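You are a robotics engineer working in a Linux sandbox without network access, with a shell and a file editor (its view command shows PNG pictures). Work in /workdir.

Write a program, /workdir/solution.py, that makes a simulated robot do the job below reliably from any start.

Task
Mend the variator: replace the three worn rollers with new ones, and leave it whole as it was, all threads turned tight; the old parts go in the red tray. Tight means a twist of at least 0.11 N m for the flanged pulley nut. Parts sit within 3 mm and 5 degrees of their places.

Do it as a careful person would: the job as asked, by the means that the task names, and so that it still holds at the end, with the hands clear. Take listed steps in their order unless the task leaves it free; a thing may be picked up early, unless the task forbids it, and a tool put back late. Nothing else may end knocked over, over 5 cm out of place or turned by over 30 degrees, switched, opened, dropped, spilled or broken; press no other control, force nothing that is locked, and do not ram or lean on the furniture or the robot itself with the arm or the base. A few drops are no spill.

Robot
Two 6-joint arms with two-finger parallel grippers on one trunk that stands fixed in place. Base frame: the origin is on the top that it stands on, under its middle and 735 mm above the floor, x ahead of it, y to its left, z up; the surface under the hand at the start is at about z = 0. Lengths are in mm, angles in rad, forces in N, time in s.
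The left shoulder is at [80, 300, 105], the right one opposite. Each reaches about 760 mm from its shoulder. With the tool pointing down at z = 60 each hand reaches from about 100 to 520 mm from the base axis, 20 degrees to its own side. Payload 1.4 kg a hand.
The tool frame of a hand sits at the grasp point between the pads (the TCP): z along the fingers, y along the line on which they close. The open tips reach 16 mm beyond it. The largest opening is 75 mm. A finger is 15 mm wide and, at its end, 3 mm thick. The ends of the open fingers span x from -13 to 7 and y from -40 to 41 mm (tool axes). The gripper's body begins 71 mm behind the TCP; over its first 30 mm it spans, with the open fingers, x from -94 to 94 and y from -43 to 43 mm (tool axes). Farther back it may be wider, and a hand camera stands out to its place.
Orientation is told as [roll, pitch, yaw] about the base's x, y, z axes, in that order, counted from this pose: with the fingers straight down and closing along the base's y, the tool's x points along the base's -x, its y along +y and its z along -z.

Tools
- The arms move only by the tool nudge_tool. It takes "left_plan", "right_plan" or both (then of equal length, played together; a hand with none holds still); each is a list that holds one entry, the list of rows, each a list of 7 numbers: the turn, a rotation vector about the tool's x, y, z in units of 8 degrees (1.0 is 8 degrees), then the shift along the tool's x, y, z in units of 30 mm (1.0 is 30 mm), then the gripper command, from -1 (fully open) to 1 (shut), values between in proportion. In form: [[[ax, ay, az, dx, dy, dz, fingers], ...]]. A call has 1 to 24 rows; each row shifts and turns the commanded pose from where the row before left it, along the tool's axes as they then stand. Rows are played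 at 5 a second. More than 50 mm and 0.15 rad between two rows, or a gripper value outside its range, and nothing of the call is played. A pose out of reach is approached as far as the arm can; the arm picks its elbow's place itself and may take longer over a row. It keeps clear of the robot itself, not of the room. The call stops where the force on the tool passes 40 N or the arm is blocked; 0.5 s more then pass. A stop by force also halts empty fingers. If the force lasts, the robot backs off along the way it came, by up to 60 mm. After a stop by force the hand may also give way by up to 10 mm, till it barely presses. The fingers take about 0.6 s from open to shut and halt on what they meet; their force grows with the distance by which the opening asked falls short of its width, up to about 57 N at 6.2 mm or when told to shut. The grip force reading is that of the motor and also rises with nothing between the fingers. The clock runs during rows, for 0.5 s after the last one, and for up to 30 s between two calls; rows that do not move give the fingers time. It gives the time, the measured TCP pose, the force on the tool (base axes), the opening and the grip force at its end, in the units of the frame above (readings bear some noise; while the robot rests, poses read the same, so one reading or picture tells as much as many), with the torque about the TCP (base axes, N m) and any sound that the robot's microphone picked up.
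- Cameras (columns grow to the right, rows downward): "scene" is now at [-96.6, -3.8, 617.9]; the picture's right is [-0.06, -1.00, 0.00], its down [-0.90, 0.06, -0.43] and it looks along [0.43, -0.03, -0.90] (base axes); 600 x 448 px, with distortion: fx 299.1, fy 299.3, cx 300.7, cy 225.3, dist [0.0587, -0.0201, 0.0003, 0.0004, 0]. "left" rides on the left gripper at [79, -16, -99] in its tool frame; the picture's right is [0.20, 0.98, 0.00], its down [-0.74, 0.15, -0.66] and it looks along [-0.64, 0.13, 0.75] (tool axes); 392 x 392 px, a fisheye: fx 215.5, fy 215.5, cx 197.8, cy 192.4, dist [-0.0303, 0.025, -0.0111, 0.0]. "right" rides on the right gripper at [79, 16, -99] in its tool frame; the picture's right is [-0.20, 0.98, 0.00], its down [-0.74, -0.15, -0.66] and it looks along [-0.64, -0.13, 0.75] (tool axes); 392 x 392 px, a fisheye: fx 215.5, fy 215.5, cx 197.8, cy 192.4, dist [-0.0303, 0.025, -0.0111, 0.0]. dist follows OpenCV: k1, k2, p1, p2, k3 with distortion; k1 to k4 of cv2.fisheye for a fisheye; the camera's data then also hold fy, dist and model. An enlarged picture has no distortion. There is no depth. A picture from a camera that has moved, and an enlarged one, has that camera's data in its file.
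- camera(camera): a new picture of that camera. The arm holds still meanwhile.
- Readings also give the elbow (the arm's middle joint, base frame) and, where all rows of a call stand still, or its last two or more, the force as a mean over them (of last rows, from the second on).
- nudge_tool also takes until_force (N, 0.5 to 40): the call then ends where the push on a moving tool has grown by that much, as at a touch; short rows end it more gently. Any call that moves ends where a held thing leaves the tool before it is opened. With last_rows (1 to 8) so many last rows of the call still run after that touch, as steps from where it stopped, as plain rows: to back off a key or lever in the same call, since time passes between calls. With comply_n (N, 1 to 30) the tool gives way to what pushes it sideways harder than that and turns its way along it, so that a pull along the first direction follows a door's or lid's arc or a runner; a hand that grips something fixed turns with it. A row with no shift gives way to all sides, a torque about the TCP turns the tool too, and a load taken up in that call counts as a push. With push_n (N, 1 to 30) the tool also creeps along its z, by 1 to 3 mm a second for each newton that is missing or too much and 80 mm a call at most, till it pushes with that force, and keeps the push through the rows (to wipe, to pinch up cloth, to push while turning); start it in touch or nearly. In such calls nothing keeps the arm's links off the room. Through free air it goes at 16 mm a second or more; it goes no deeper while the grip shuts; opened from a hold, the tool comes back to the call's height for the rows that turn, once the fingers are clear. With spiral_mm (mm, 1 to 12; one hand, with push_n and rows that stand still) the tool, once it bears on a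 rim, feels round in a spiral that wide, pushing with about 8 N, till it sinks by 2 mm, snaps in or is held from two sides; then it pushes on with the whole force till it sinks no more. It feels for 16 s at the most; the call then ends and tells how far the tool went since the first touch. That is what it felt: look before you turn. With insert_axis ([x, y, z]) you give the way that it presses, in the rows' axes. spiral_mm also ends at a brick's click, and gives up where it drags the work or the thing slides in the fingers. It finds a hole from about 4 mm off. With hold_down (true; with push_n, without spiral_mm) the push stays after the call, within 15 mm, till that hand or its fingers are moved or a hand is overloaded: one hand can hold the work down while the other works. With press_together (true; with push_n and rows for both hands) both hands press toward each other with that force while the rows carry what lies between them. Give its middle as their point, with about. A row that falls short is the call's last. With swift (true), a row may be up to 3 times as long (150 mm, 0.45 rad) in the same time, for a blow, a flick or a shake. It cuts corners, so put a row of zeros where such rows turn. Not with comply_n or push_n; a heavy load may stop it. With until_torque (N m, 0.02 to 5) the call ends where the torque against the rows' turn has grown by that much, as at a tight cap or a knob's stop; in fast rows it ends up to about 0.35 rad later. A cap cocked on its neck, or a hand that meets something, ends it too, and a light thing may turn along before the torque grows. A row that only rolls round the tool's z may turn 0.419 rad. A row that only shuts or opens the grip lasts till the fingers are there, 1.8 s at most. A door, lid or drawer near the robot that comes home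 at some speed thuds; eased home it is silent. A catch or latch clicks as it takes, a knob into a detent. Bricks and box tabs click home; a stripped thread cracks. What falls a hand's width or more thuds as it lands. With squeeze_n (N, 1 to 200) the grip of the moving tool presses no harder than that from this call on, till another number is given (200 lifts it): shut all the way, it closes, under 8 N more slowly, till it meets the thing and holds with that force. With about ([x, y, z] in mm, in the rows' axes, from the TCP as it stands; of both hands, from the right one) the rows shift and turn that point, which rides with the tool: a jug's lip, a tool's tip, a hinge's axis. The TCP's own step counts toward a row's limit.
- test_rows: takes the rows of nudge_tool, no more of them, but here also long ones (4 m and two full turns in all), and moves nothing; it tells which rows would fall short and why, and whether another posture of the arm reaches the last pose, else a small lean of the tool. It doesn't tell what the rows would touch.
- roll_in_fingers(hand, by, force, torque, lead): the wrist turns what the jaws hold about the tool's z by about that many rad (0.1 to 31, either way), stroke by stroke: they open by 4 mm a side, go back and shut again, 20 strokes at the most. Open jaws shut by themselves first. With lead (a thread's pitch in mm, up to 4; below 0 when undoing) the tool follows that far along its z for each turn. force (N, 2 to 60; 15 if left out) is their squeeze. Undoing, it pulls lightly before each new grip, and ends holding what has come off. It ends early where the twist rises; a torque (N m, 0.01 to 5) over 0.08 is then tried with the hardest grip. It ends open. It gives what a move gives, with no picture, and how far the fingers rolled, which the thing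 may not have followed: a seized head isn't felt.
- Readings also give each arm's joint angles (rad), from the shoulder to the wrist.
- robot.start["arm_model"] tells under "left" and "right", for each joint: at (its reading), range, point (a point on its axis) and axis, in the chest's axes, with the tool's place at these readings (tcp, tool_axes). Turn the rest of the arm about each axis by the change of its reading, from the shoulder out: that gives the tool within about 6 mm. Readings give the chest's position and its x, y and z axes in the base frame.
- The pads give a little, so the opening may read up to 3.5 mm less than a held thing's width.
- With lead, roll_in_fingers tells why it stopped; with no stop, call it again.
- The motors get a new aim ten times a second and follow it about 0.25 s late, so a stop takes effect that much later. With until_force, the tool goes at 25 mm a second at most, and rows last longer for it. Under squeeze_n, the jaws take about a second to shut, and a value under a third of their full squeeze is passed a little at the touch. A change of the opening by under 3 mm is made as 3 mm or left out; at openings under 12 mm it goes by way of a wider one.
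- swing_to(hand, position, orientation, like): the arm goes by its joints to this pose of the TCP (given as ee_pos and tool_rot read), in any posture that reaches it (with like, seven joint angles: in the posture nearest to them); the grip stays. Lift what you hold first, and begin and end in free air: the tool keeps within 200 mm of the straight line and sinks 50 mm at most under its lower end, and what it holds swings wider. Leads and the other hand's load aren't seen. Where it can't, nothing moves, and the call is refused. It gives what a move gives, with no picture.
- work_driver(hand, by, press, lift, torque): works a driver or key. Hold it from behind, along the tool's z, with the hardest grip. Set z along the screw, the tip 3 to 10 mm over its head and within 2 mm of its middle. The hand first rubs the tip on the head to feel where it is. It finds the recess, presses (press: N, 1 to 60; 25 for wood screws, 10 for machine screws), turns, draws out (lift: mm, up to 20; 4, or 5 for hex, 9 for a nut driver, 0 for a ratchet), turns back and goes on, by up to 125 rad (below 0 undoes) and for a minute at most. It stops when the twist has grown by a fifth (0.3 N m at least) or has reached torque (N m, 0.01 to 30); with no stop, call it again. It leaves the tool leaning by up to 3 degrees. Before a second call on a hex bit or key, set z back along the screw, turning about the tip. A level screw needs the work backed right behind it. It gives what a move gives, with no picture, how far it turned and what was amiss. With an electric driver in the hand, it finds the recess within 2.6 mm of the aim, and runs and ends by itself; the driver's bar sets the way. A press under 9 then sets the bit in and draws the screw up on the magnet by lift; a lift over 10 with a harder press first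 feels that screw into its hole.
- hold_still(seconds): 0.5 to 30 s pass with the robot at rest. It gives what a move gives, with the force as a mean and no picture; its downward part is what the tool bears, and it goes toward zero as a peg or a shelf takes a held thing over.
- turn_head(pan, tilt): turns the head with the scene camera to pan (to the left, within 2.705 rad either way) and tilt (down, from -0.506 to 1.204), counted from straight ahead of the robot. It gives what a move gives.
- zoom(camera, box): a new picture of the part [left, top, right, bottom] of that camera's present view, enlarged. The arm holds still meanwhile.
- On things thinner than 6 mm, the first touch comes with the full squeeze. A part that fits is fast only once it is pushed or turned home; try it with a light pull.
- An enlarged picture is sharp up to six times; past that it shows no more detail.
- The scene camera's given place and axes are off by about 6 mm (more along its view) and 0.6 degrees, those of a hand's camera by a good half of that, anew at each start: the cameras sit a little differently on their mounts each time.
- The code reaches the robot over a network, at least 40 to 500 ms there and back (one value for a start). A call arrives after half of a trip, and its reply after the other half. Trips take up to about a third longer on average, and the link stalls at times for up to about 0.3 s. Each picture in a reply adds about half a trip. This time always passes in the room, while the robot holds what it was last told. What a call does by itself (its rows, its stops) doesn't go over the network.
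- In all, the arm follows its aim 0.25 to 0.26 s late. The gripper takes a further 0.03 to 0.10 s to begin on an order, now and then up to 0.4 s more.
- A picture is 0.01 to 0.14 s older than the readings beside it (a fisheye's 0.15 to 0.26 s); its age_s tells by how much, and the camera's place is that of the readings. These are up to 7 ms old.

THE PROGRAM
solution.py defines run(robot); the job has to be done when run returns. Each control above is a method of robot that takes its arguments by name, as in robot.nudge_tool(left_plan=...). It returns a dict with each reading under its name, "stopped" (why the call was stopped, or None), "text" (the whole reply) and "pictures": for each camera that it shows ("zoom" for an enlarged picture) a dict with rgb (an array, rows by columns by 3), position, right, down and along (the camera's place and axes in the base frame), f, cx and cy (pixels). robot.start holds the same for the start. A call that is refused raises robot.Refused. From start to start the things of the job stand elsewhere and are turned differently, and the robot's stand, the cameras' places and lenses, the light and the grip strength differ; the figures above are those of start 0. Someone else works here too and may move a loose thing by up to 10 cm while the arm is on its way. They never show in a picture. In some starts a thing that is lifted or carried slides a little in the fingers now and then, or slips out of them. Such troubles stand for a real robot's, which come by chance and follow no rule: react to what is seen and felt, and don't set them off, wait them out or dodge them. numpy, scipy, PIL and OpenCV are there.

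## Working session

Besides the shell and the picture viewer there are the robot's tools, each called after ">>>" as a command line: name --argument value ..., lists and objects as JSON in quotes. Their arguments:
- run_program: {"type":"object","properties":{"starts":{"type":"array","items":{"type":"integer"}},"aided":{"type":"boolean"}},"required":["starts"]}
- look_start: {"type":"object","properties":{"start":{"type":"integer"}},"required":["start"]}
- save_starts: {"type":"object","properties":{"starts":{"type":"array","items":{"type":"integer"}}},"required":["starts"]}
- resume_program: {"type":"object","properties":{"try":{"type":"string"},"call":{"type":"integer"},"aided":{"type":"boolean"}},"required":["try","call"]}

Start 0 reads:
time: 0.0
left_ee_pos: [397.5, 296.4, 123.0]
left_tool_rot: [-0.005, 0.012, 0.002]
left_ft_force: [1.0, -0.7, -0.2]
left_ft_torque: [0.01, -0.01, -0.03]
left_gripper_width: 75.1
left_grip_force: 0.1
left_joint angles: [0.007, 0.442, 0.0, 1.293, 1.419, 1.566, 0.009]
left_elbow: [193.1, 299.0, 344.0]
right_ee_pos: [396.7, -296.1, 125.9]
right_tool_rot: [0.009, 0.016, -0.002]
right_ft_force: [-1.0, -0.6, 0.5]
right_ft_torque: [0.04, 0.01, -0.01]
right_gripper_width: 75.1
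right_grip_force: 0.0
right_joint angles: [0.007, 0.443, 0.0, 1.281, 1.433, 1.56, 0.007]
right_elbow: [193.2, -299.0, 342.9]
chest position: [0.0, 0.1, 105.0]
chest axes: [[1.0, 0.0, 0.0], [0.0, 1.0, 0.0], [0.0, 0.0, 1.0]]
head pan, tilt: [-0.061, 1.131]
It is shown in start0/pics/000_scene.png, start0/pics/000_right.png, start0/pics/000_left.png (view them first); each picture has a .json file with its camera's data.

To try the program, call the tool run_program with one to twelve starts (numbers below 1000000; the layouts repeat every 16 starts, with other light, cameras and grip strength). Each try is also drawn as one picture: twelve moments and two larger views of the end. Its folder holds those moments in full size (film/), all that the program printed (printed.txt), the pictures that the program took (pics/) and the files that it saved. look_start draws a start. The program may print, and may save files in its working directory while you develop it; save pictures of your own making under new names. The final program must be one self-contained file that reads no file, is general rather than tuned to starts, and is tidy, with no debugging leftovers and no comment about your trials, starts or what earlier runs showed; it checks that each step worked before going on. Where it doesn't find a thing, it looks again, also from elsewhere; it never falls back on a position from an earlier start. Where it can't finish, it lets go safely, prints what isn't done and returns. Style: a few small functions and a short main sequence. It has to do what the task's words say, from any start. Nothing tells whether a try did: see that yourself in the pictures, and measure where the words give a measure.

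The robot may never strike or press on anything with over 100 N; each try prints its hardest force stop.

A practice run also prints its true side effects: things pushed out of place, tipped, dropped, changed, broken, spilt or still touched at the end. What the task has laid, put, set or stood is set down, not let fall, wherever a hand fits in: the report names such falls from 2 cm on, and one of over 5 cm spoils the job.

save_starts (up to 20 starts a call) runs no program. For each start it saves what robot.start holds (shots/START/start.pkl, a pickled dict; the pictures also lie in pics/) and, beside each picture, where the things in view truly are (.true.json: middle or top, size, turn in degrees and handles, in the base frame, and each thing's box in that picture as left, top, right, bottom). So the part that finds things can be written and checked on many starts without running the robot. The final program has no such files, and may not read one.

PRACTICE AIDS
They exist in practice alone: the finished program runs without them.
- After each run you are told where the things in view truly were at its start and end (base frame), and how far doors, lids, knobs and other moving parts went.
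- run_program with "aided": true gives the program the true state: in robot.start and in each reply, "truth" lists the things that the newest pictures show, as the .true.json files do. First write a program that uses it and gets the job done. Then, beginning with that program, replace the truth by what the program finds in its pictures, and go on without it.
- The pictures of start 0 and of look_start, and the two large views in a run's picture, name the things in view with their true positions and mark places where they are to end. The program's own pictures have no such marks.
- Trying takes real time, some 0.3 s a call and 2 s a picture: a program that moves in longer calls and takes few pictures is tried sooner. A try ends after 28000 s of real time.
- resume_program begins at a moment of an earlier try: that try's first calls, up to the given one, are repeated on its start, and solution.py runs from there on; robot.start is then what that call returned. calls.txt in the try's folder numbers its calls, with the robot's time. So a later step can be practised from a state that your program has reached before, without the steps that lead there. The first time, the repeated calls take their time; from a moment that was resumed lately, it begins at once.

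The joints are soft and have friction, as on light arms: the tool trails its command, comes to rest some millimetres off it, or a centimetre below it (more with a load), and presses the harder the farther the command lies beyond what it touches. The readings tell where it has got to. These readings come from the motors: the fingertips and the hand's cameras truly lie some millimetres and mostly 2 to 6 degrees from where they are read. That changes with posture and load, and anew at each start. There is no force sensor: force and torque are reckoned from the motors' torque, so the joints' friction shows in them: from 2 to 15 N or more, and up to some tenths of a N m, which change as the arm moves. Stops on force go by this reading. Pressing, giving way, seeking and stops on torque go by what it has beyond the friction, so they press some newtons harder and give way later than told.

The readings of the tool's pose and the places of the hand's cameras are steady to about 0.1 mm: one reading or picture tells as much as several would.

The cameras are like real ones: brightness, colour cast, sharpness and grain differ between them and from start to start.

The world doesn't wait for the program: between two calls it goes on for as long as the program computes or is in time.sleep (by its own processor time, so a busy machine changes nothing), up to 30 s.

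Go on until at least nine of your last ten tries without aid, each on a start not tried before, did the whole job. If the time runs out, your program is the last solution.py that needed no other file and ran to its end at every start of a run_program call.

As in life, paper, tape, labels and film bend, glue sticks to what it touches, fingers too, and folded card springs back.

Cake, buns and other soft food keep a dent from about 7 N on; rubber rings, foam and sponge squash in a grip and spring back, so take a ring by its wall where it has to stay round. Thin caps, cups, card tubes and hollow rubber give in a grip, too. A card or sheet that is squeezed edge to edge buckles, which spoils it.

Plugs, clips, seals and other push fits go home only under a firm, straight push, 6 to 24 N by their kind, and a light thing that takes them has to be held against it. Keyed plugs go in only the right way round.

```bash
cd /workdir; ls -laR . | head -50; cat start0/pics/*.json; nproc; free -g; python3 -V
```

```text
.:
total 16
drwxr-xr-x  4 agent agent 4096 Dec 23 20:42 .
drwxr-xr-x 22 root  root  4096 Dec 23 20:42 ..
drwxr-xr-x  2 agent agent 4096 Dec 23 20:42 pics
drwxr-xr-x  3 agent agent 4096 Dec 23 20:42 start0

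./pics:
total 8
drwxr-xr-x 2 agent agent 4096 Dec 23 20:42 .
drwxr-xr-x 4 agent agent 4096 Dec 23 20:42 ..

./start0:
total 12
drwxr-xr-x 3 agent agent 4096 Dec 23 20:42 .
drwxr-xr-x 4 agent agent 4096 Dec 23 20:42 ..
drwxr-xr-x 2 agent agent 4096 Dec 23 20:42 pics

./start0/pics:
total 840
drwxr-xr-x 2 agent agent   4096 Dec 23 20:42 .
drwxr-xr-x 3 agent agent   4096 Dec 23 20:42 ..
-rw-r--r-- 1 agent agent    269 Jan  1  1970 000_left.json
-rw-r--r-- 1 agent agent 227914 Jan  1  1970 000_left.png
-rw-r--r-- 1 agent agent    269 Jan  1  1970 000_right.json
-rw-r--r-- 1 agent agent 214060 Jan  1  1970 000_right.png
-rw-r--r-- 1 agent agent    273 Jan  1  1970 000_scene.json
-rw-r--r-- 1 agent agent 392798 Jan  1  1970 000_scene.png
{"position": [318.7, 280.2, 223.0], "right": [-0.2044, 0.9789, -0.0022], "down": [0.7468, 0.1574, 0.6462], "along": [0.6329, 0.1304, -0.7632], "f": 215.5, "cx": 197.8, "cy": 192.4, "fy": 215.5, "dist": [-0.0303, 0.025, -0.0111, 0.0], "model": "fisheye", "age_s": 0.213}{"position": [319.8, -280.4, 226.3], "right": [0.2045, 0.9788, 0.0059], "down": [0.7488, -0.1603, 0.643], "along": [0.6304, -0.1271, -0.7658], "f": 215.5, "cx": 197.8, "cy": 192.4, "fy": 215.5, "dist": [-0.0303, 0.025, -0.0111, 0.0], "model": "fisheye", "age_s": 0.199}{"position": [-96.6, -3.8, 617.9], "right": [-0.0612, -0.9981, 0.0], "down": [-0.9028, 0.0554, -0.4266], "along": [0.4258, -0.0261, -0.9045], "f": 299.1, "cx": 300.7, "cy": 225.3, "fy": 299.3, "dist": [0.0587, -0.0201, 0.0003, 0.0004, 0], "model": "radial", "age_s": 0.112}2
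               total        used        free      shared  buff/cache   available
Mem:               3           0           3           0           0           3
Swap:              0           0           0
Python 3.13.15
```

View /workdir/start0/pics/000_scene.png

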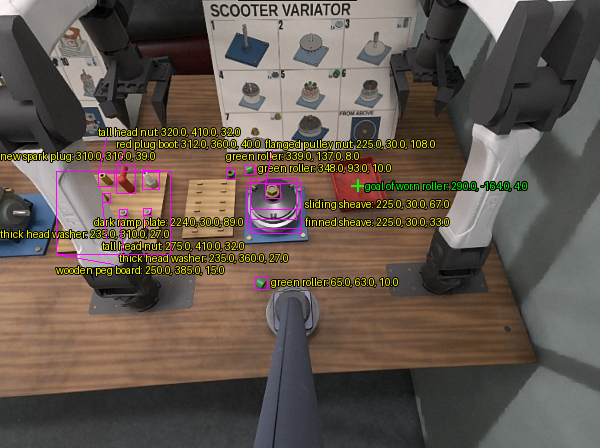

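View /workdir/start0/pics/000_right.png

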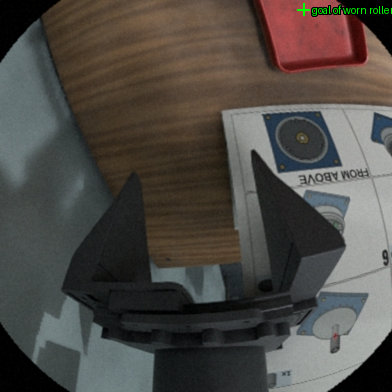

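View /workdir/start0/pics/000_left.png

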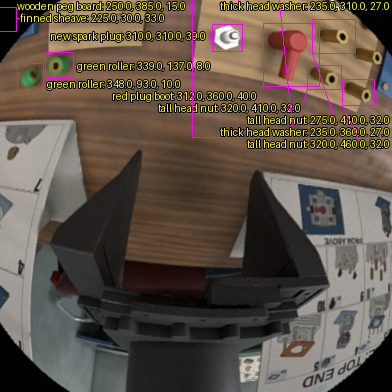

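>>> save_starts --starts '[0,1,2,3,4,5,6,7,8,9,10,11,12,13,14,15]'

```text
shots/0: start.pkl, pics/000_scene.true.json, pics/000_right.true.json, pics/000_left.true.json
shots/1: start.pkl, pics/000_scene.true.json, pics/000_right.true.json, pics/000_left.true.json
shots/2: start.pkl, pics/000_scene.true.json, pics/000_right.true.json, pics/000_left.true.json
shots/3: start.pkl, pics/000_scene.true.json, pics/000_right.true.json, pics/000_left.true.json
shots/4: start.pkl, pics/000_scene.true.json, pics/000_right.true.json, pics/000_left.true.json
shots/5: start.pkl, pics/000_scene.true.json, pics/000_right.true.json, pics/000_left.true.json
shots/6: start.pkl, pics/000_scene.true.json, pics/000_right.true.json, pics/000_left.true.json
shots/7: start.pkl, pics/000_scene.true.json, pics/000_right.true.json, pics/000_left.true.json
shots/8: start.pkl, pics/000_scene.true.json, pics/000_right.true.json, pics/000_left.true.json
shots/9: start.pkl, pics/000_scene.true.json, pics/000_right.true.json, pics/000_left.true.json
shots/10: start.pkl, pics/000_scene.true.json, pics/000_right.true.json, pics/000_left.true.json
shots/11: start.pkl, pics/000_scene.true.json, pics/000_right.true.json, pics/000_left.true.json
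shots/12: start.pkl, pics/000_scene.true.json, pics/000_right.true.json, pics/000_left.true.json
shots/13: start.pkl, pics/000_scene.true.json, pics/000_right.true.json, pics/000_left.true.json
shots/14: start.pkl, pics/000_scene.true.json, pics/000_right.true.json, pics/000_left.true.json
shots/15: start.pkl, pics/000_scene.true.json, pics/000_right.true.json, pics/000_left.true.json
```

>>> look_start --start 1

```text
time: 0.0
left_ee_pos: [397.3, 296.1, 109.9]
left_tool_rot: [-0.005, 0.016, 0.0]
left_ft_force: [-0.3, 0.1, -0.1]
left_ft_torque: [0.02, -0.02, -0.03]
left_gripper_width: 75.0
left_grip_force: 0.0
left_joint angles: [0.009, 0.442, 0.0, 1.347, 1.367, 1.566, 0.009]
left_elbow: [192.8, 299.1, 344.0]
right_ee_pos: [397.0, -296.0, 120.7]
right_tool_rot: [0.005, 0.03, 0.0]
right_ft_force: [0.3, -0.3, 0.5]
right_ft_torque: [-0.01, -0.01, -0.02]
right_gripper_width: 75.0
right_grip_force: 0.0
right_joint angles: [0.009, 0.457, 0.0, 1.285, 1.429, 1.566, 0.007]
right_elbow: [195.9, -299.0, 342.1]
chest position: [0.1, -0.1, 105.1]
chest axes: [[1.0, 0.0, 0.0], [0.0, 1.0, 0.0], [0.0, 0.0, 1.0]]
head pan, tilt: [0.19, 1.091]
pictures: runs/002_start1/pics/000_scene.png, runs/002_start1/pics/000_right.png, runs/002_start1/pics/000_left.png
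```

```bash
cd /workdir; cat shots/0/pics/000_scene.true.json; echo; ls shots/0 shots/0/pics; python3 -c "
import pickle
d=pickle.load(open('shots/0/start.pkl','rb'))
for k,v in d.items():
    if k=='pictures':
        for c,p in v.items(): print(c,{a:(b.shape if a=='rgb' else b) for a,b in p.items()})
    else: print(k,repr(v))
"
```

```text
{"time_s": 0.0, "things": [{"name": "finned sheave", "centre": [225.0, 30.0, 33.0], "size": [115.0, 115.0, 23.0], "yaw": -90.0, "tilt": 0, "foot_top_z": [21.0, 44.0], "box": [250, 209, 301, 233]}, {"name": "sliding sheave", "centre": [225.0, 30.0, 67.0], "size": [115.0, 115.0, 45.0], "yaw": -90.0, "tilt": 0, "foot_top_z": [44.0, 89.0], "box": [247, 183, 301, 228]}, {"name": "green roller", "centre": [348.0, 93.0, 10.0], "size": [20.0, 15.0, 20.0], "yaw": -156.0, "tilt": 0, "foot_top_z": [0.0, 20.0], "box": [244, 165, 254, 174]}, {"name": "green roller", "centre": [339.0, 137.0, 8.0], "size": [20.0, 15.0, 20.0], "yaw": 68.0, "tilt": 90, "foot_top_z": [0.0, 15.0], "box": [226, 169, 235, 179]}, {"name": "green roller", "centre": [65.0, 63.0, 10.0], "size": [20.0, 15.0, 20.0], "yaw": 146.0, "tilt": 0, "foot_top_z": [0.0, 20.0], "box": [255, 277, 267, 289]}, {"name": "dark ramp plate", "centre": [224.0, 30.0, 89.0], "size": [95.0, 95.0, 24.0], "yaw": -90.0, "tilt": 0, "foot_top_z": [77.0, 101.0], "box": [250, 178, 296, 219]}, {"name": "flanged pulley nut", "centre": [225.0, 30.0, 108.0], "size": [27.0, 26.0, 14.0], "yaw": -90.0, "tilt": 0, "foot_top_z": [101.0, 115.0], "box": [265, 184, 280, 198]}, {"name": "red tray", "top": [290.0, -164.0, 4.0], "size": [100.0, 120.0], "yaw": -83.0}, {"name": "new spark plug", "centre": [310.0, 310.0, 39.0], "size": [21.0, 24.0, 70.0], "yaw": -90.0, "tilt": 0, "foot_top_z": [4.0, 74.0], "box": [142,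 170, 159, 189]}, {"name": "red plug boot", "centre": [312.0, 360.0, 40.0], "size": [44.0, 20.0, 47.0], "yaw": 0.0, "tilt": 0, "foot_top_z": [16.0, 63.0], "box": [116, 165, 135, 193]}, {"name": "tall head nut", "centre": [320.0, 410.0, 32.0], "size": [13.0, 15.0, 32.0], "yaw": -90.0, "tilt": 0, "foot_top_z": [16.0, 48.0], "box": [98, 172, 114, 186]}, {"name": "thick head washer", "centre": [235.0, 310.0, 27.0], "size": [16.0, 16.0, 2.0], "yaw": -90.0, "tilt": 0, "foot_top_z": [26.0, 28.0], "box": [143, 208, 151, 215]}, {"name": "tall head nut", "centre": [275.0, 410.0, 32.0], "size": [13.0, 15.0, 32.0], "yaw": -90.0, "tilt": 0, "foot_top_z": [16.0, 48.0], "box": [102, 193, 110, 202]}, {"name": "thick head washer", "centre": [235.0, 360.0, 27.0], "size": [16.0, 16.0, 2.0], "yaw": -90.0, "tilt": 0, "foot_top_z": [26.0, 28.0], "box": [119, 209, 127, 216]}, {"name": "tall head nut", "centre": [320.0, 460.0, 32.0], "size": [13.0, 15.0, 32.0], "yaw": -90.0, "tilt": 0, "foot_top_z": [16.0, 48.0]}, {"name": "wooden peg board", "centre": [250.0, 385.0, 15.0], "size": [200.0, 190.0, 30.0], "yaw": -90.0, "tilt": 0, "foot_top_z": [0.0, 30.0], "box": [56, 171, 170, 254]}]}
shots/0:
pics
start.pkl

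shots/0/pics:
000_left.json
000_left.png
000_left.true.json
000_right.json
000_right.png
000_right.true.json
000_scene.json
000_scene.png
000_scene.true.json
stopped None
text 'time: 0.0\nleft_ee_pos: [397.5, 296.4, 123.0]\nleft_tool_rot: [-0.005, 0.012, 0.002]\nleft_ft_force: [1.0, -0.7, -0.2]\nleft_ft_torque: [0.01, -0.01, -0.03]\nleft_gripper_width: 75.1\nleft_grip_force: 0.1\nleft_joint angles: [0.007, 0.442, 0.0, 1.293, 1.419, 1.566, 0.009]\nleft_elbow: [193.1, 299.0, 344.0]\nright_ee_pos: [396.7, -296.1, 125.9]\nright_tool_rot: [0.009, 0.016, -0.002]\nright_ft_force: [-1.0, -0.6, 0.5]\nright_ft_torque: [0.04, 0.01, -0.01]\nright_gripper_width: 75.1\nright_grip_force: 0.0\nright_joint angles: [0.007, 0.443, 0.0, 1.281, 1.433, 1.56, 0.007]\nright_elbow: [193.2, -299.0, 342.9]\nchest position: [0.0, 0.1, 105.0]\nchest axes: [[1.0, 0.0, 0.0], [0.0, 1.0, 0.0], [0.0, 0.0, 1.0]]\nhead pan, tilt: [-0.061, 1.131]'
time 0.0
left_ee_pos [397.5, 296.4, 123.0]
left_tool_rot [-0.005, 0.012, 0.002]
left_ft_force [1.0, -0.7, -0.2]
left_ft_torque [0.01, -0.01, -0.03]
left_gripper_width 75.1
left_grip_force 0.1
left_joint angles [0.007, 0.442, 0.0, 1.293, 1.419, 1.566, 0.009]
left_elbow [193.1, 299.0, 344.0]
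right_ee_pos [396.7, -296.1, 125.9]
right_tool_rot [0.009, 0.016, -0.002]
right_ft_force [-1.0, -0.6, 0.5]
right_ft_torque [0.04, 0.01, -0.01]
right_gripper_width 75.1
right_grip_force 0.0
right_joint angles [0.007, 0.443, 0.0, 1.281, 1.433, 1.56, 0.007]
right_elbow [193.2, -299.0, 342.9]
chest position [0.0, 0.1, 105.0]
chest axes [[1.0, 0.0, 0.0], [0.0, 1.0, 0.0], [0.0, 0.0, 1.0]]
head pan, tilt [-0.061, 1.131]
scene {'position': array([-96.6,  -3.8, 617.9]), 'right': array([-0.0612, -0.9981,  0.    ]), 'down': array([-0.9028,  0.0554, -0.4266]), 'along': array([ 0.4258, -0.0261, -0.9045]), 'f': 299.1, 'cx': 300.7, 'cy': 225.3, 'fy': 299.3, 'dist': array([ 0.0587, -0.0201,  0.0003,  0.0004,  0.    ]), 'model': 'radial', 'age_s': 0.112, 'rgb': (448, 600, 3)}
right {'position': array([ 319.8, -280.4,  226.3]), 'right': array([0.2045, 0.9788, 0.0059]), 'down': array([ 0.7488, -0.1603,  0.643 ]), 'along': array([ 0.6304, -0.1271, -0.7658]), 'f': 215.5, 'cx': 197.8, 'cy': 192.4, 'fy': 215.5, 'dist': array([-0.0303,  0.025 , -0.0111,  0.    ]), 'model': 'fisheye', 'age_s': 0.199, 'rgb': (392, 392, 3)}
left {'position': array([318.7, 280.2, 223. ]), 'right': array([-0.2044,  0.9789, -0.0022]), 'down': array([0.7468, 0.1574, 0.6462]), 'along': array([ 0.6329,  0.1304, -0.7632]), 'f': 215.5, 'cx': 197.8, 'cy': 192.4, 'fy': 215.5, 'dist': array([-0.0303,  0.025 , -0.0111,  0.    ]), 'model': 'fisheye', 'age_s': 0.213, 'rgb': (392, 392, 3)}
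arm_model {'left': {'at': [0.00681, 0.44227, 0.0, 1.29346, 1.41843, 1.56556, 0.0089], 'range': [[-2.58309, 3.01942], [-1.53589, 2.05949], [0.0, 0.0], [0.03491, 3.05433], [-1.53589, 1.53589], [0.03491, 3.10669], [-2.05949, 2.05949]], 'point': [[60.0, 300.0, -40.9], [80.0, 299.8, 0.0], [80.0, 299.8, 0.0], [193.0, 299.1, 238.6], [444.5, 297.3, 257.6], [483.1, 297.1, 183.1], [443.1, 297.2, 148.3]], 'axis': [[0.0, 0.0, -1.0], [0.0069, 1.0, 0.0], [0.0, 0.0, 0.0], [0.0069, 1.0, 0.0], [0.0069, 1.0, 0.0], [0.9999, -0.0069, -0.0125], [0.0126, 0.0051, 0.9999]], 'slides': [False, False, False, False, False, False, False], 'tcp': [397.5, 296.4, 17.9], 'tool_axes': [[-0.9999, -0.0021, 0.0126], [-0.0022, 1.0, -0.0051], [-0.0126, -0.0051, -0.9999]]}, 'right': {'at': [0.00646, 0.44349, 0.0, 1.28055, 1.43326, 1.56102, 0.0075], 'range': [[-2.58309, 3.01942], [-1.53589, 2.05949], [0.0, 0.0], [0.03491, 3.05433], [-1.53589, 1.53589], [0.03491, 3.10669], [-2.05949, 2.05949]], 'point': [[60.0, -300.0, -40.9], [80.0, -299.8, 0.0], [80.0, -299.8, 0.0], [193.3, -299.1, 238.5], [444.6, -297.5, 260.4], [482.9, -297.3, 185.8], [442.8, -297.2, 151.1]], 'axis': [[0.0, 0.0, 1.0], [-0.0064, 1.0, 0.0], [0.0, 0.0, 0.0], [-0.0064, 1.0, 0.0], [-0.0064, 1.0, 0.0], [-0.9999, -0.0064, 0.0158], [-0.0159, 0.0096, -0.9998]], 'slides': [False, False, False, False, False, False, False], 'tcp': [396.8, -295.9, 20.8], 'tool_axes': [[-0.9999, 0.0011, 0.0159], [0.0013, 1.0, 0.0096], [-0.0159, 0.0096, -0.9998]]}}
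```

```bash
cd /workdir; python3 -c "
from PIL import Image
for g in range(2):
    W=Image.new('RGB',(1800,448*3))
    for i in range(8):
        W.paste(Image.open(f'shots/{g*8+i}/pics/000_scene.png'),((i%3)*600,(i//3)*448))
    W.save(f'pics/all{g}.png')
"; pip list 2>/dev/null
```

```text
(no output)
```

View /workdir/pics/all0.png

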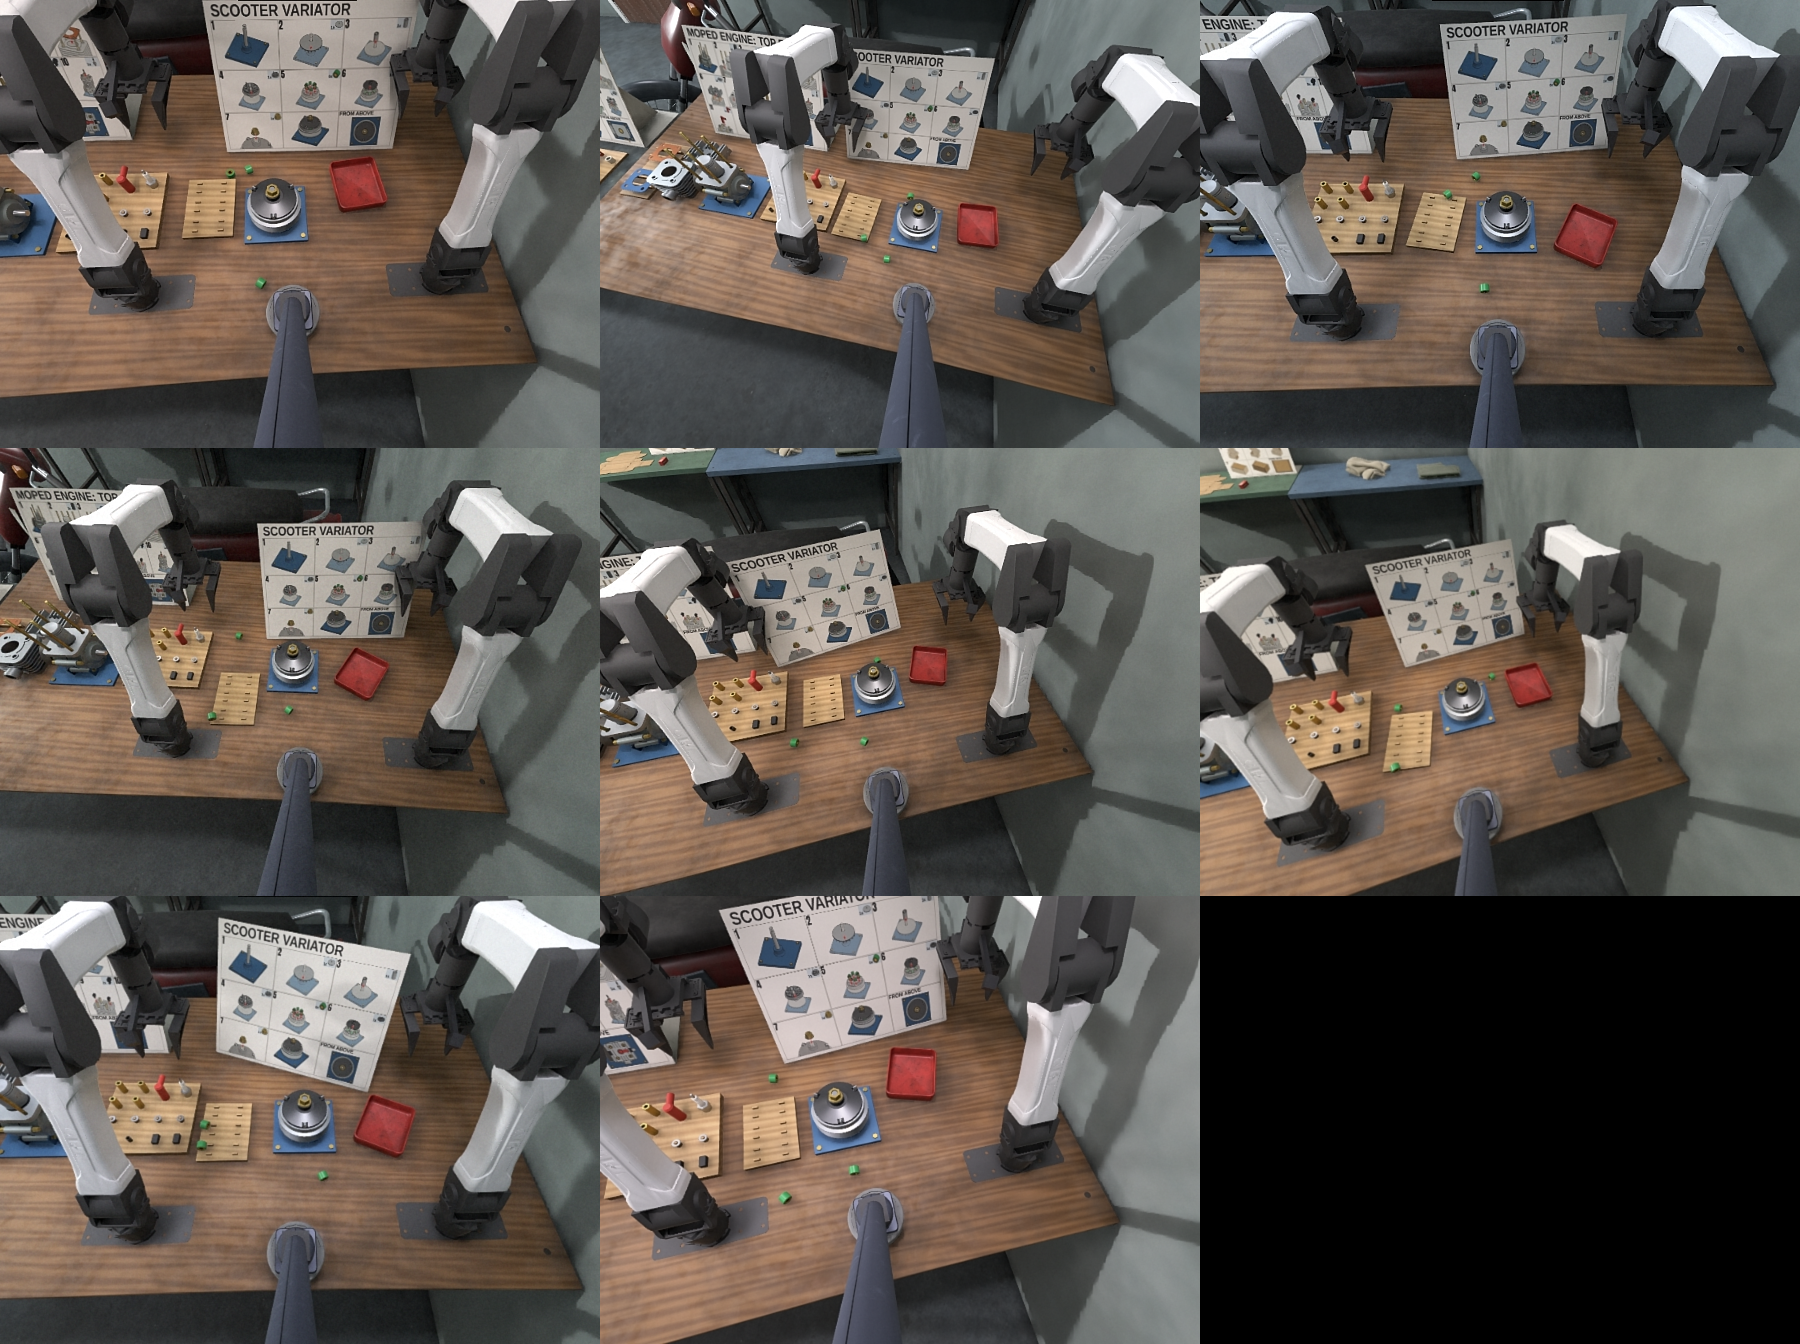

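View /workdir/pics/all1.png

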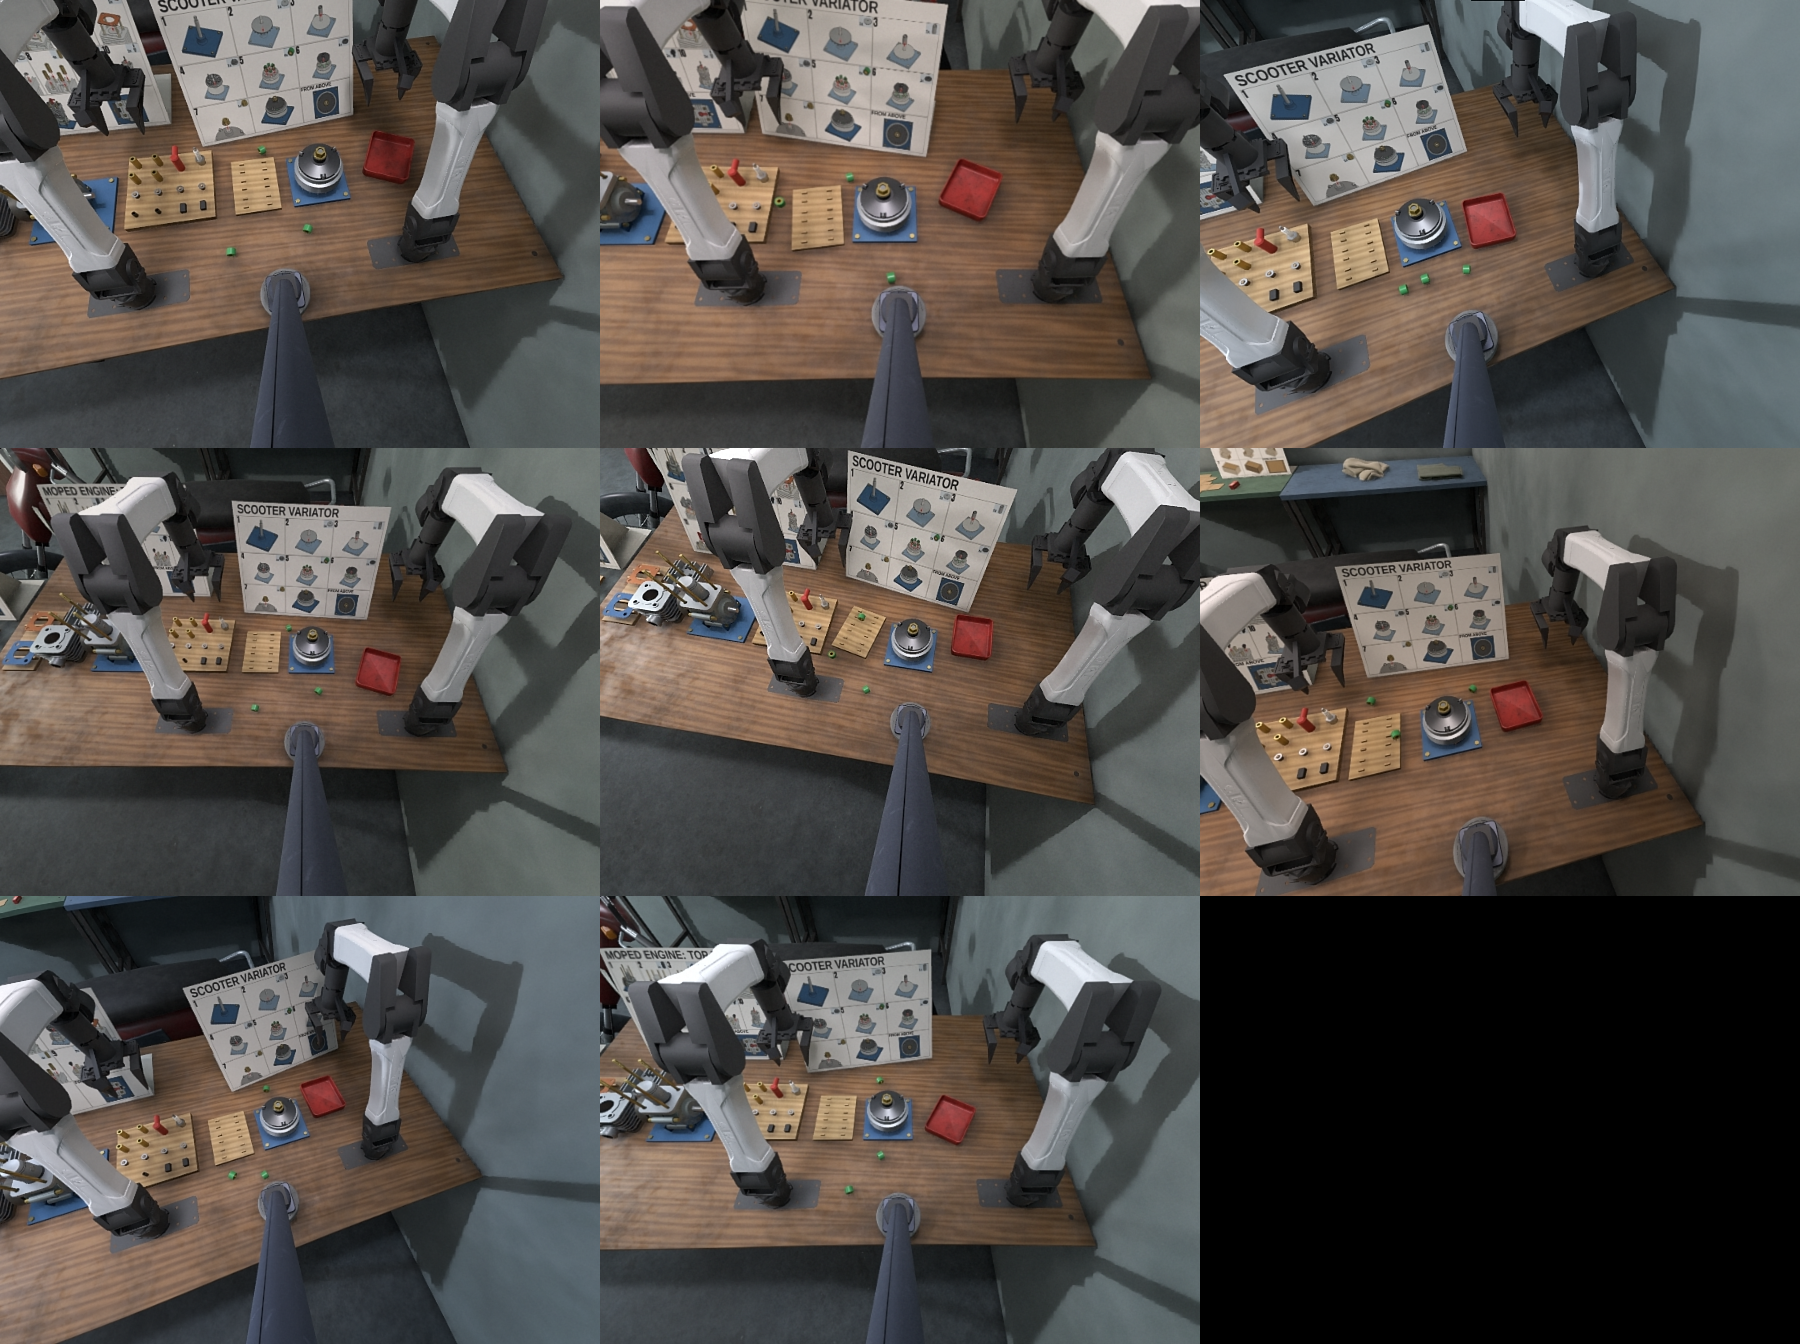

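```bash
cd /workdir; python3 -c "
import json,pickle
for s in range(16):
    print('---',s)
    seen=set()
    for c in ['scene','left','right']:
        t=json.load(open(f'shots/{s}/pics/000_{c}.true.json'))
        for th in t['things']:
            n=th['name']
            k=(n,tuple(th.get('centre',th.get('top'))))
            if k in seen: continue
            seen.add(k)
            if any(w in n for w in ['head','plug','finned']): continue
            print(c,n,th.get('centre',th.get('top')),th['size'],th['yaw'],th.get('tilt'))
    d=pickle.load(open(f'shots/{s}/start.pkl','rb'))
    print(d['pictures']['scene']['position'] if 'pictures' in d else d['scene']['position'],d['head pan, tilt'],d['left_ee_pos'],d['right_ee_pos'],d['chest position'])
" | grep -v -i -E "gasket|cylinder|piston|crank|dowel|stud" 
```

```text
--- 0
scene sliding sheave [225.0, 30.0, 67.0] [115.0, 115.0, 45.0] -90.0 0
scene green roller [348.0, 93.0, 10.0] [20.0, 15.0, 20.0] -156.0 0
scene green roller [339.0, 137.0, 8.0] [20.0, 15.0, 20.0] 68.0 90
scene green roller [65.0, 63.0, 10.0] [20.0, 15.0, 20.0] 146.0 0
scene dark ramp plate [224.0, 30.0, 89.0] [95.0, 95.0, 24.0] -90.0 0
scene flanged pulley nut [225.0, 30.0, 108.0] [27.0, 26.0, 14.0] -90.0 0
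scene red tray [290.0, -164.0, 4.0] [100.0, 120.0] -83.0 None
scene wooden peg board [250.0, 385.0, 15.0] [200.0, 190.0, 30.0] -90.0 0
[-96.6  -3.8 617.9] [-0.061, 1.131] [397.5, 296.4, 123.0] [396.7, -296.1, 125.9] [0.0, 0.1, 105.0]
--- 1
scene sliding sheave [225.0, 30.0, 67.0] [115.0, 115.0, 45.0] -90.0 0
scene green roller [152.0, 169.0, 20.0] [20.0, 15.0, 20.0] 26.0 0
scene green roller [325.0, 66.0, 10.0] [20.0, 15.0, 20.0] -89.0 0
scene green roller [107.0, 93.0, 10.0] [20.0, 15.0, 20.0] 4.0 0
scene dark ramp plate [224.0, 30.0, 89.0] [95.0, 95.0, 24.0] -90.0 0
scene flanged pulley nut [225.0, 30.0, 108.0] [27.0, 26.0, 14.0] -90.0 0
scene red tray [260.0, -143.0, 4.0] [100.0, 120.0] -87.0 None
scene wooden peg board [250.0, 385.0, 15.0] [200.0, 190.0, 30.0] -90.0 0
[-94.8  12.5 620.5] [0.19, 1.091] [397.3, 296.1, 109.9] [397.0, -296.0, 120.7] [0.1, -0.1, 105.1]
--- 2
scene sliding sheave [275.0, -20.0, 67.0] [115.0, 115.0, 45.0] -90.0 0
scene green roller [358.0, 122.0, 20.0] [20.0, 15.0, 20.0] -140.0 0
scene green roller [121.0, 27.0, 10.0] [20.0, 15.0, 20.0] -85.0 0
scene green roller [422.0, 55.0, 10.0] [20.0, 15.0, 20.0] -131.0 0
scene dark ramp plate [274.0, -20.0, 89.0] [95.0, 95.0, 24.0] -90.0 0
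scene flanged pulley nut [275.0, -20.0, 108.0] [27.0, 26.0, 14.0] -90.0 0
scene red tray [245.0, -203.0, 4.0] [100.0, 120.0] -118.0 None
scene wooden peg board [300.0, 335.0, 15.0] [200.0, 190.0, 30.0] -90.0 0
[-89.7  -0.8 624.2] [-0.012, 1.037] [396.5, 296.3, 114.7] [398.1, -296.4, 120.4] [-0.1, -0.0, 105.0]
--- 3
scene sliding sheave [275.0, 30.0, 67.0] [115.0, 115.0, 45.0] -90.0 0
scene green roller [151.0, 35.0, 10.0] [20.0, 15.0, 20.0] -35.0 0
scene green roller [123.0, 227.0, 20.0] [20.0, 15.0, 20.0] 109.0 0
scene green roller [387.0, 203.0, 10.0] [20.0, 15.0, 20.0] 163.0 0
scene dark ramp plate [274.0, 30.0, 89.0] [95.0, 95.0, 24.0] -90.0 0
scene flanged pulley nut [275.0, 30.0, 108.0] [27.0, 26.0, 14.0] -90.0 0
scene red tray [267.0, -160.0, 4.0] [100.0, 120.0] -121.0 None
scene wooden peg board [300.0, 385.0, 15.0] [200.0, 190.0, 30.0] -90.0 0
[-91.    3.1 623. ] [0.045, 1.054] [397.6, 295.8, 118.5] [398.8, -296.5, 123.6] [-0.1, 0.0, 105.0]
--- 4
scene sliding sheave [275.0, -20.0, 67.0] [115.0, 115.0, 45.0] -90.0 0
scene green roller [379.0, -39.0, 10.0] [20.0, 15.0, 20.0] -71.0 0
scene green roller [167.0, 210.0, 10.0] [20.0, 15.0, 20.0] -16.0 0
scene green roller [130.0, 35.0, 10.0] [20.0, 15.0, 20.0] -37.0 0
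scene dark ramp plate [274.0, -20.0, 89.0] [95.0, 95.0, 24.0] -90.0 0
scene flanged pulley nut [275.0, -20.0, 108.0] [27.0, 26.0, 14.0] -90.0 0
scene red tray [324.0, -192.0, 4.0] [100.0, 120.0] -110.0 None
scene wooden peg board [300.0, 335.0, 15.0] [200.0, 190.0, 30.0] -90.0 0
[-88.4 -15.4 627.3] [-0.211, 0.993] [398.2, 295.7, 113.7] [397.2, -296.5, 120.6] [-0.2, -0.1, 105.0]
--- 5
scene sliding sheave [275.0, -20.0, 67.0] [115.0, 115.0, 45.0] -90.0 0
scene green roller [354.0, -117.0, 10.0] [20.0, 15.0, 20.0] 31.0 0
scene green roller [149.0, 170.0, 20.0] [20.0, 15.0, 20.0] -71.0 0
scene green roller [318.0, 163.0, 10.0] [20.0, 15.0, 20.0] 162.0 66
scene dark ramp plate [274.0, -20.0, 89.0] [95.0, 95.0, 24.0] -90.0 0
scene flanged pulley nut [275.0, -20.0, 108.0] [27.0, 26.0, 14.0] -90.0 0
scene red tray [294.0, -213.0, 4.0] [100.0, 120.0] -89.0 None
scene wooden peg board [300.0, 335.0, 15.0] [200.0, 190.0, 30.0] -90.0 0
[-85.8 -21.  631.8] [-0.276, 0.934] [398.4, 295.9, 114.4] [398.4, -296.5, 120.0] [0.1, -0.1, 105.0]
--- 6
scene sliding sheave [275.0, -20.0, 67.0] [115.0, 115.0, 45.0] -90.0 0
scene green roller [271.0, 204.0, 20.0] [20.0, 15.0, 20.0] 161.0 124
scene green roller [149.0, -58.0, 10.0] [20.0, 15.0, 20.0] 112.0 0
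scene green roller [219.0, 204.0, 20.0] [20.0, 15.0, 20.0] 92.0 0
scene dark ramp plate [274.0, -20.0, 89.0] [95.0, 95.0, 24.0] -90.0 0
scene flanged pulley nut [275.0, -20.0, 108.0] [27.0, 26.0, 14.0] -90.0 0
scene red tray [269.0, -204.0, 4.0] [100.0, 120.0] -115.0 None
scene wooden peg board [300.0, 335.0, 15.0] [200.0, 190.0, 30.0] -90.0 0
[-89.6  -0.9 624.3] [-0.014, 1.035] [398.2, 296.2, 119.2] [393.9, -296.4, 123.7] [-0.1, 0.2, 104.9]
--- 7
scene sliding sheave [225.0, 30.0, 67.0] [115.0, 115.0, 45.0] -90.0 0
scene green roller [79.0, 164.0, 10.0] [20.0, 15.0, 20.0] -53.0 0
scene green roller [103.0, 27.0, 10.0] [20.0, 15.0, 20.0] 88.0 0
scene green roller [362.0, 171.0, 10.0] [20.0, 15.0, 20.0] -12.0 0
scene dark ramp plate [224.0, 30.0, 89.0] [95.0, 95.0, 24.0] -90.0 0
scene flanged pulley nut [225.0, 30.0, 108.0] [27.0, 26.0, 14.0] -90.0 0
scene red tray [301.0, -142.0, 4.0] [100.0, 120.0] -107.0 None
scene wooden peg board [250.0, 385.0, 15.0] [200.0, 190.0, 30.0] -90.0 0
[-97.  -15.1 619.1] [-0.236, 1.114] [396.1, 295.7, 116.3] [396.1, -295.8, 122.4] [-0.1, -0.1, 105.2]
--- 8
scene sliding sheave [275.0, -120.0, 67.0] [115.0, 115.0, 45.0] -90.0 0
scene green roller [141.0, -72.0, 10.0] [20.0, 15.0, 20.0] 62.0 0
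scene green roller [114.0, 107.0, 10.0] [20.0, 15.0, 20.0] 85.0 0
scene green roller [380.0, 7.0, 10.0] [20.0, 15.0, 20.0] -154.0 0
scene dark ramp plate [274.0, -120.0, 89.0] [95.0, 95.0, 24.0] -90.0 0
scene flanged pulley nut [275.0, -120.0, 108.0] [27.0, 26.0, 14.0] -90.0 0
scene red tray [302.0, -310.0, 4.0] [100.0, 120.0] -116.0 None
scene red tray [302.0, -310.0, 14.0] [110.0, 130.0, 28.0] -116.0 0
[-100.7  -10.   615.4] [-0.168, 1.173] [396.9, 296.6, 115.6] [396.6, -296.0, 120.7] [-0.1, -0.2, 104.9]
--- 9
scene sliding sheave [225.0, 30.0, 67.0] [115.0, 115.0, 45.0] -90.0 0
scene green roller [320.0, 115.0, 10.0] [20.0, 15.0, 20.0] 18.0 0
scene green roller [253.0, 269.0, 8.0] [20.0, 15.0, 20.0] 23.0 90
scene green roller [75.0, 16.0, 10.0] [20.0, 15.0, 20.0] -168.0 0
scene dark ramp plate [224.0, 30.0, 89.0] [95.0, 95.0, 24.0] -90.0 0
scene flanged pulley nut [225.0, 30.0, 108.0] [27.0, 26.0, 14.0] -90.0 0
scene red tray [281.0, -165.0, 4.0] [100.0, 120.0] -117.0 None
scene wooden peg board [250.0, 385.0, 15.0] [200.0, 190.0, 30.0] -90.0 0
[-9.600e+01 -2.000e-01  6.185e+02] [-0.003, 1.124] [396.0, 296.4, 115.9] [396.4, -296.3, 121.8] [-0.1, -0.2, 105.1]
--- 10
scene sliding sheave [275.0, 30.0, 67.0] [115.0, 115.0, 45.0] -90.0 0
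scene green roller [158.0, 59.0, 10.0] [20.0, 15.0, 20.0] 0.0 0
scene green roller [145.0, -33.0, 10.0] [20.0, 15.0, 20.0] -20.0 0
scene green roller [151.0, 107.0, 10.0] [20.0, 15.0, 20.0] 2.0 0
scene dark ramp plate [274.0, 30.0, 89.0] [95.0, 95.0, 24.0] -90.0 0
scene flanged pulley nut [275.0, 30.0, 108.0] [27.0, 26.0, 14.0] -90.0 0
scene red tray [245.0, -122.0, 4.0] [100.0, 120.0] -97.0 None
scene wooden peg board [300.0, 385.0, 15.0] [200.0, 190.0, 30.0] -90.0 0
[-96.7 -25.3 622.2] [-0.379, 1.066] [395.6, 295.5, 114.7] [397.6, -295.7, 120.3] [0.1, 0.1, 105.0]
--- 11
scene sliding sheave [275.0, -20.0, 67.0] [115.0, 115.0, 45.0] -90.0 0
scene green roller [146.0, -40.0, 10.0] [20.0, 15.0, 20.0] 50.0 0
scene green roller [368.0, 55.0, 10.0] [20.0, 15.0, 20.0] -156.0 0
scene green roller [93.0, 138.0, 10.0] [20.0, 15.0, 20.0] -99.0 0
scene dark ramp plate [274.0, -20.0, 89.0] [95.0, 95.0, 24.0] -90.0 0
scene flanged pulley nut [275.0, -20.0, 108.0] [27.0, 26.0, 14.0] -90.0 0
scene red tray [210.0, -217.0, 4.0] [100.0, 120.0] -108.0 None
scene wooden peg board [300.0, 335.0, 15.0] [200.0, 190.0, 30.0] -90.0 0
[-95.    0.9 619.2] [0.014, 1.11] [396.8, 296.0, 115.2] [397.5, -296.0, 120.8] [-0.1, -0.1, 105.1]
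--- 12
scene sliding sheave [225.0, 30.0, 67.0] [115.0, 115.0, 45.0] -90.0 0
scene green roller [160.0, 253.0, 8.0] [20.0, 15.0, 20.0] -138.0 90
scene green roller [292.0, 194.0, 20.0] [20.0, 15.0, 20.0] 86.0 0
scene green roller [72.0, 132.0, 10.0] [20.0, 15.0, 20.0] -138.0 0
scene dark ramp plate [224.0, 30.0, 89.0] [95.0, 95.0, 24.0] -90.0 0
scene flanged pulley nut [225.0, 30.0, 108.0] [27.0, 26.0, 14.0] -90.0 0
scene red tray [282.0, -141.0, 4.0] [100.0, 120.0] -91.0 None
scene wooden peg board [250.0, 385.0, 15.0] [200.0, 190.0, 30.0] -90.0 0
[-102.4    9.3  613.9] [0.162, 1.197] [395.9, 295.8, 114.8] [397.6, -296.0, 120.3] [0.0, 0.0, 105.0]
--- 13
scene sliding sheave [275.0, 30.0, 67.0] [115.0, 115.0, 45.0] -90.0 0
scene green roller [281.0, 158.0, 20.0] [20.0, 15.0, 20.0] 106.0 0
scene green roller [405.0, 227.0, 10.0] [20.0, 15.0, 20.0] -110.0 0
scene green roller [380.0, -47.0, 10.0] [20.0, 15.0, 20.0] -133.0 0
scene dark ramp plate [274.0, 30.0, 89.0] [95.0, 95.0, 24.0] -90.0 0
scene flanged pulley nut [275.0, 30.0, 108.0] [27.0, 26.0, 14.0] -90.0 0
scene red tray [297.0, -148.0, 4.0] [100.0, 120.0] -87.0 None
scene wooden peg board [300.0, 385.0, 15.0] [200.0, 190.0, 30.0] -90.0 0
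[-81.3 -18.4 636.6] [-0.229, 0.873] [396.0, 295.6, 115.0] [396.6, -295.9, 120.7] [-0.1, -0.1, 104.9]
--- 14
scene sliding sheave [225.0, -70.0, 67.0] [115.0, 115.0, 45.0] -90.0 0
scene green roller [84.0, 17.0, 10.0] [20.0, 15.0, 20.0] 18.0 0
scene green roller [362.0, -60.0, 10.0] [20.0, 15.0, 20.0] 73.0 0
scene green roller [112.0, 100.0, 10.0] [20.0, 15.0, 20.0] -42.0 0
scene dark ramp plate [224.0, -70.0, 89.0] [95.0, 95.0, 24.0] -90.0 0
scene flanged pulley nut [225.0, -70.0, 108.0] [27.0, 26.0, 14.0] -90.0 0
scene red tray [272.0, -224.0, 4.0] [100.0, 120.0] -88.0 None
scene wooden peg board [250.0, 285.0, 15.0] [200.0, 190.0, 30.0] -90.0 0
scene red tray [272.0, -224.0, 14.0] [110.0, 130.0, 28.0] -88.0 0
[-95.3 -22.1 622.3] [-0.328, 1.065] [396.9, 295.4, 115.3] [397.4, -296.3, 120.5] [-0.0, -0.0, 105.1]
--- 15
scene sliding sheave [275.0, 30.0, 67.0] [115.0, 115.0, 45.0] -90.0 0
scene green roller [414.0, 60.0, 10.0] [20.0, 15.0, 20.0] 117.0 0
scene green roller [156.0, 48.0, 10.0] [20.0, 15.0, 20.0] 31.0 0
scene green roller [65.0, 124.0, 10.0] [20.0, 15.0, 20.0] 110.0 0
scene dark ramp plate [274.0, 30.0, 89.0] [95.0, 95.0, 24.0] -90.0 0
scene flanged pulley nut [275.0, 30.0, 108.0] [27.0, 26.0, 14.0] -90.0 0
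scene red tray [266.0, -150.0, 4.0] [100.0, 120.0] -118.0 None
scene wooden peg board [300.0, 385.0, 15.0] [200.0, 190.0, 30.0] -90.0 0
[-9.080e+01 -6.000e-01  6.232e+02] [-0.009, 1.052] [397.0, 296.2, 115.3] [397.8, -296.2, 120.8] [-0.2, -0.0, 104.9]
```

```bash
cd /workdir; cat > solution.py <<'E'
import numpy as np
def run(robot):
    print(robot.start.keys())
    print(robot.start.get('truth'))
    for box in [(200,0,420,160),(205,15,275,70),(270,15,345,70),(340,15,415,70),(210,65,280,115),(275,65,345,115),(335,65,405,115),(215,108,285,155),(275,108,345,155),(335,108,405,155),(235,165,320,250),(175,160,260,245),(320,145,400,220)]:
        r=robot.zoom(camera='scene',box=list(box))
        print({k:(v if k!='rgb' else v.shape) for k,v in r['pictures']['zoom'].items()})
    print(r['text'])
E
```

```text
(no output)
```

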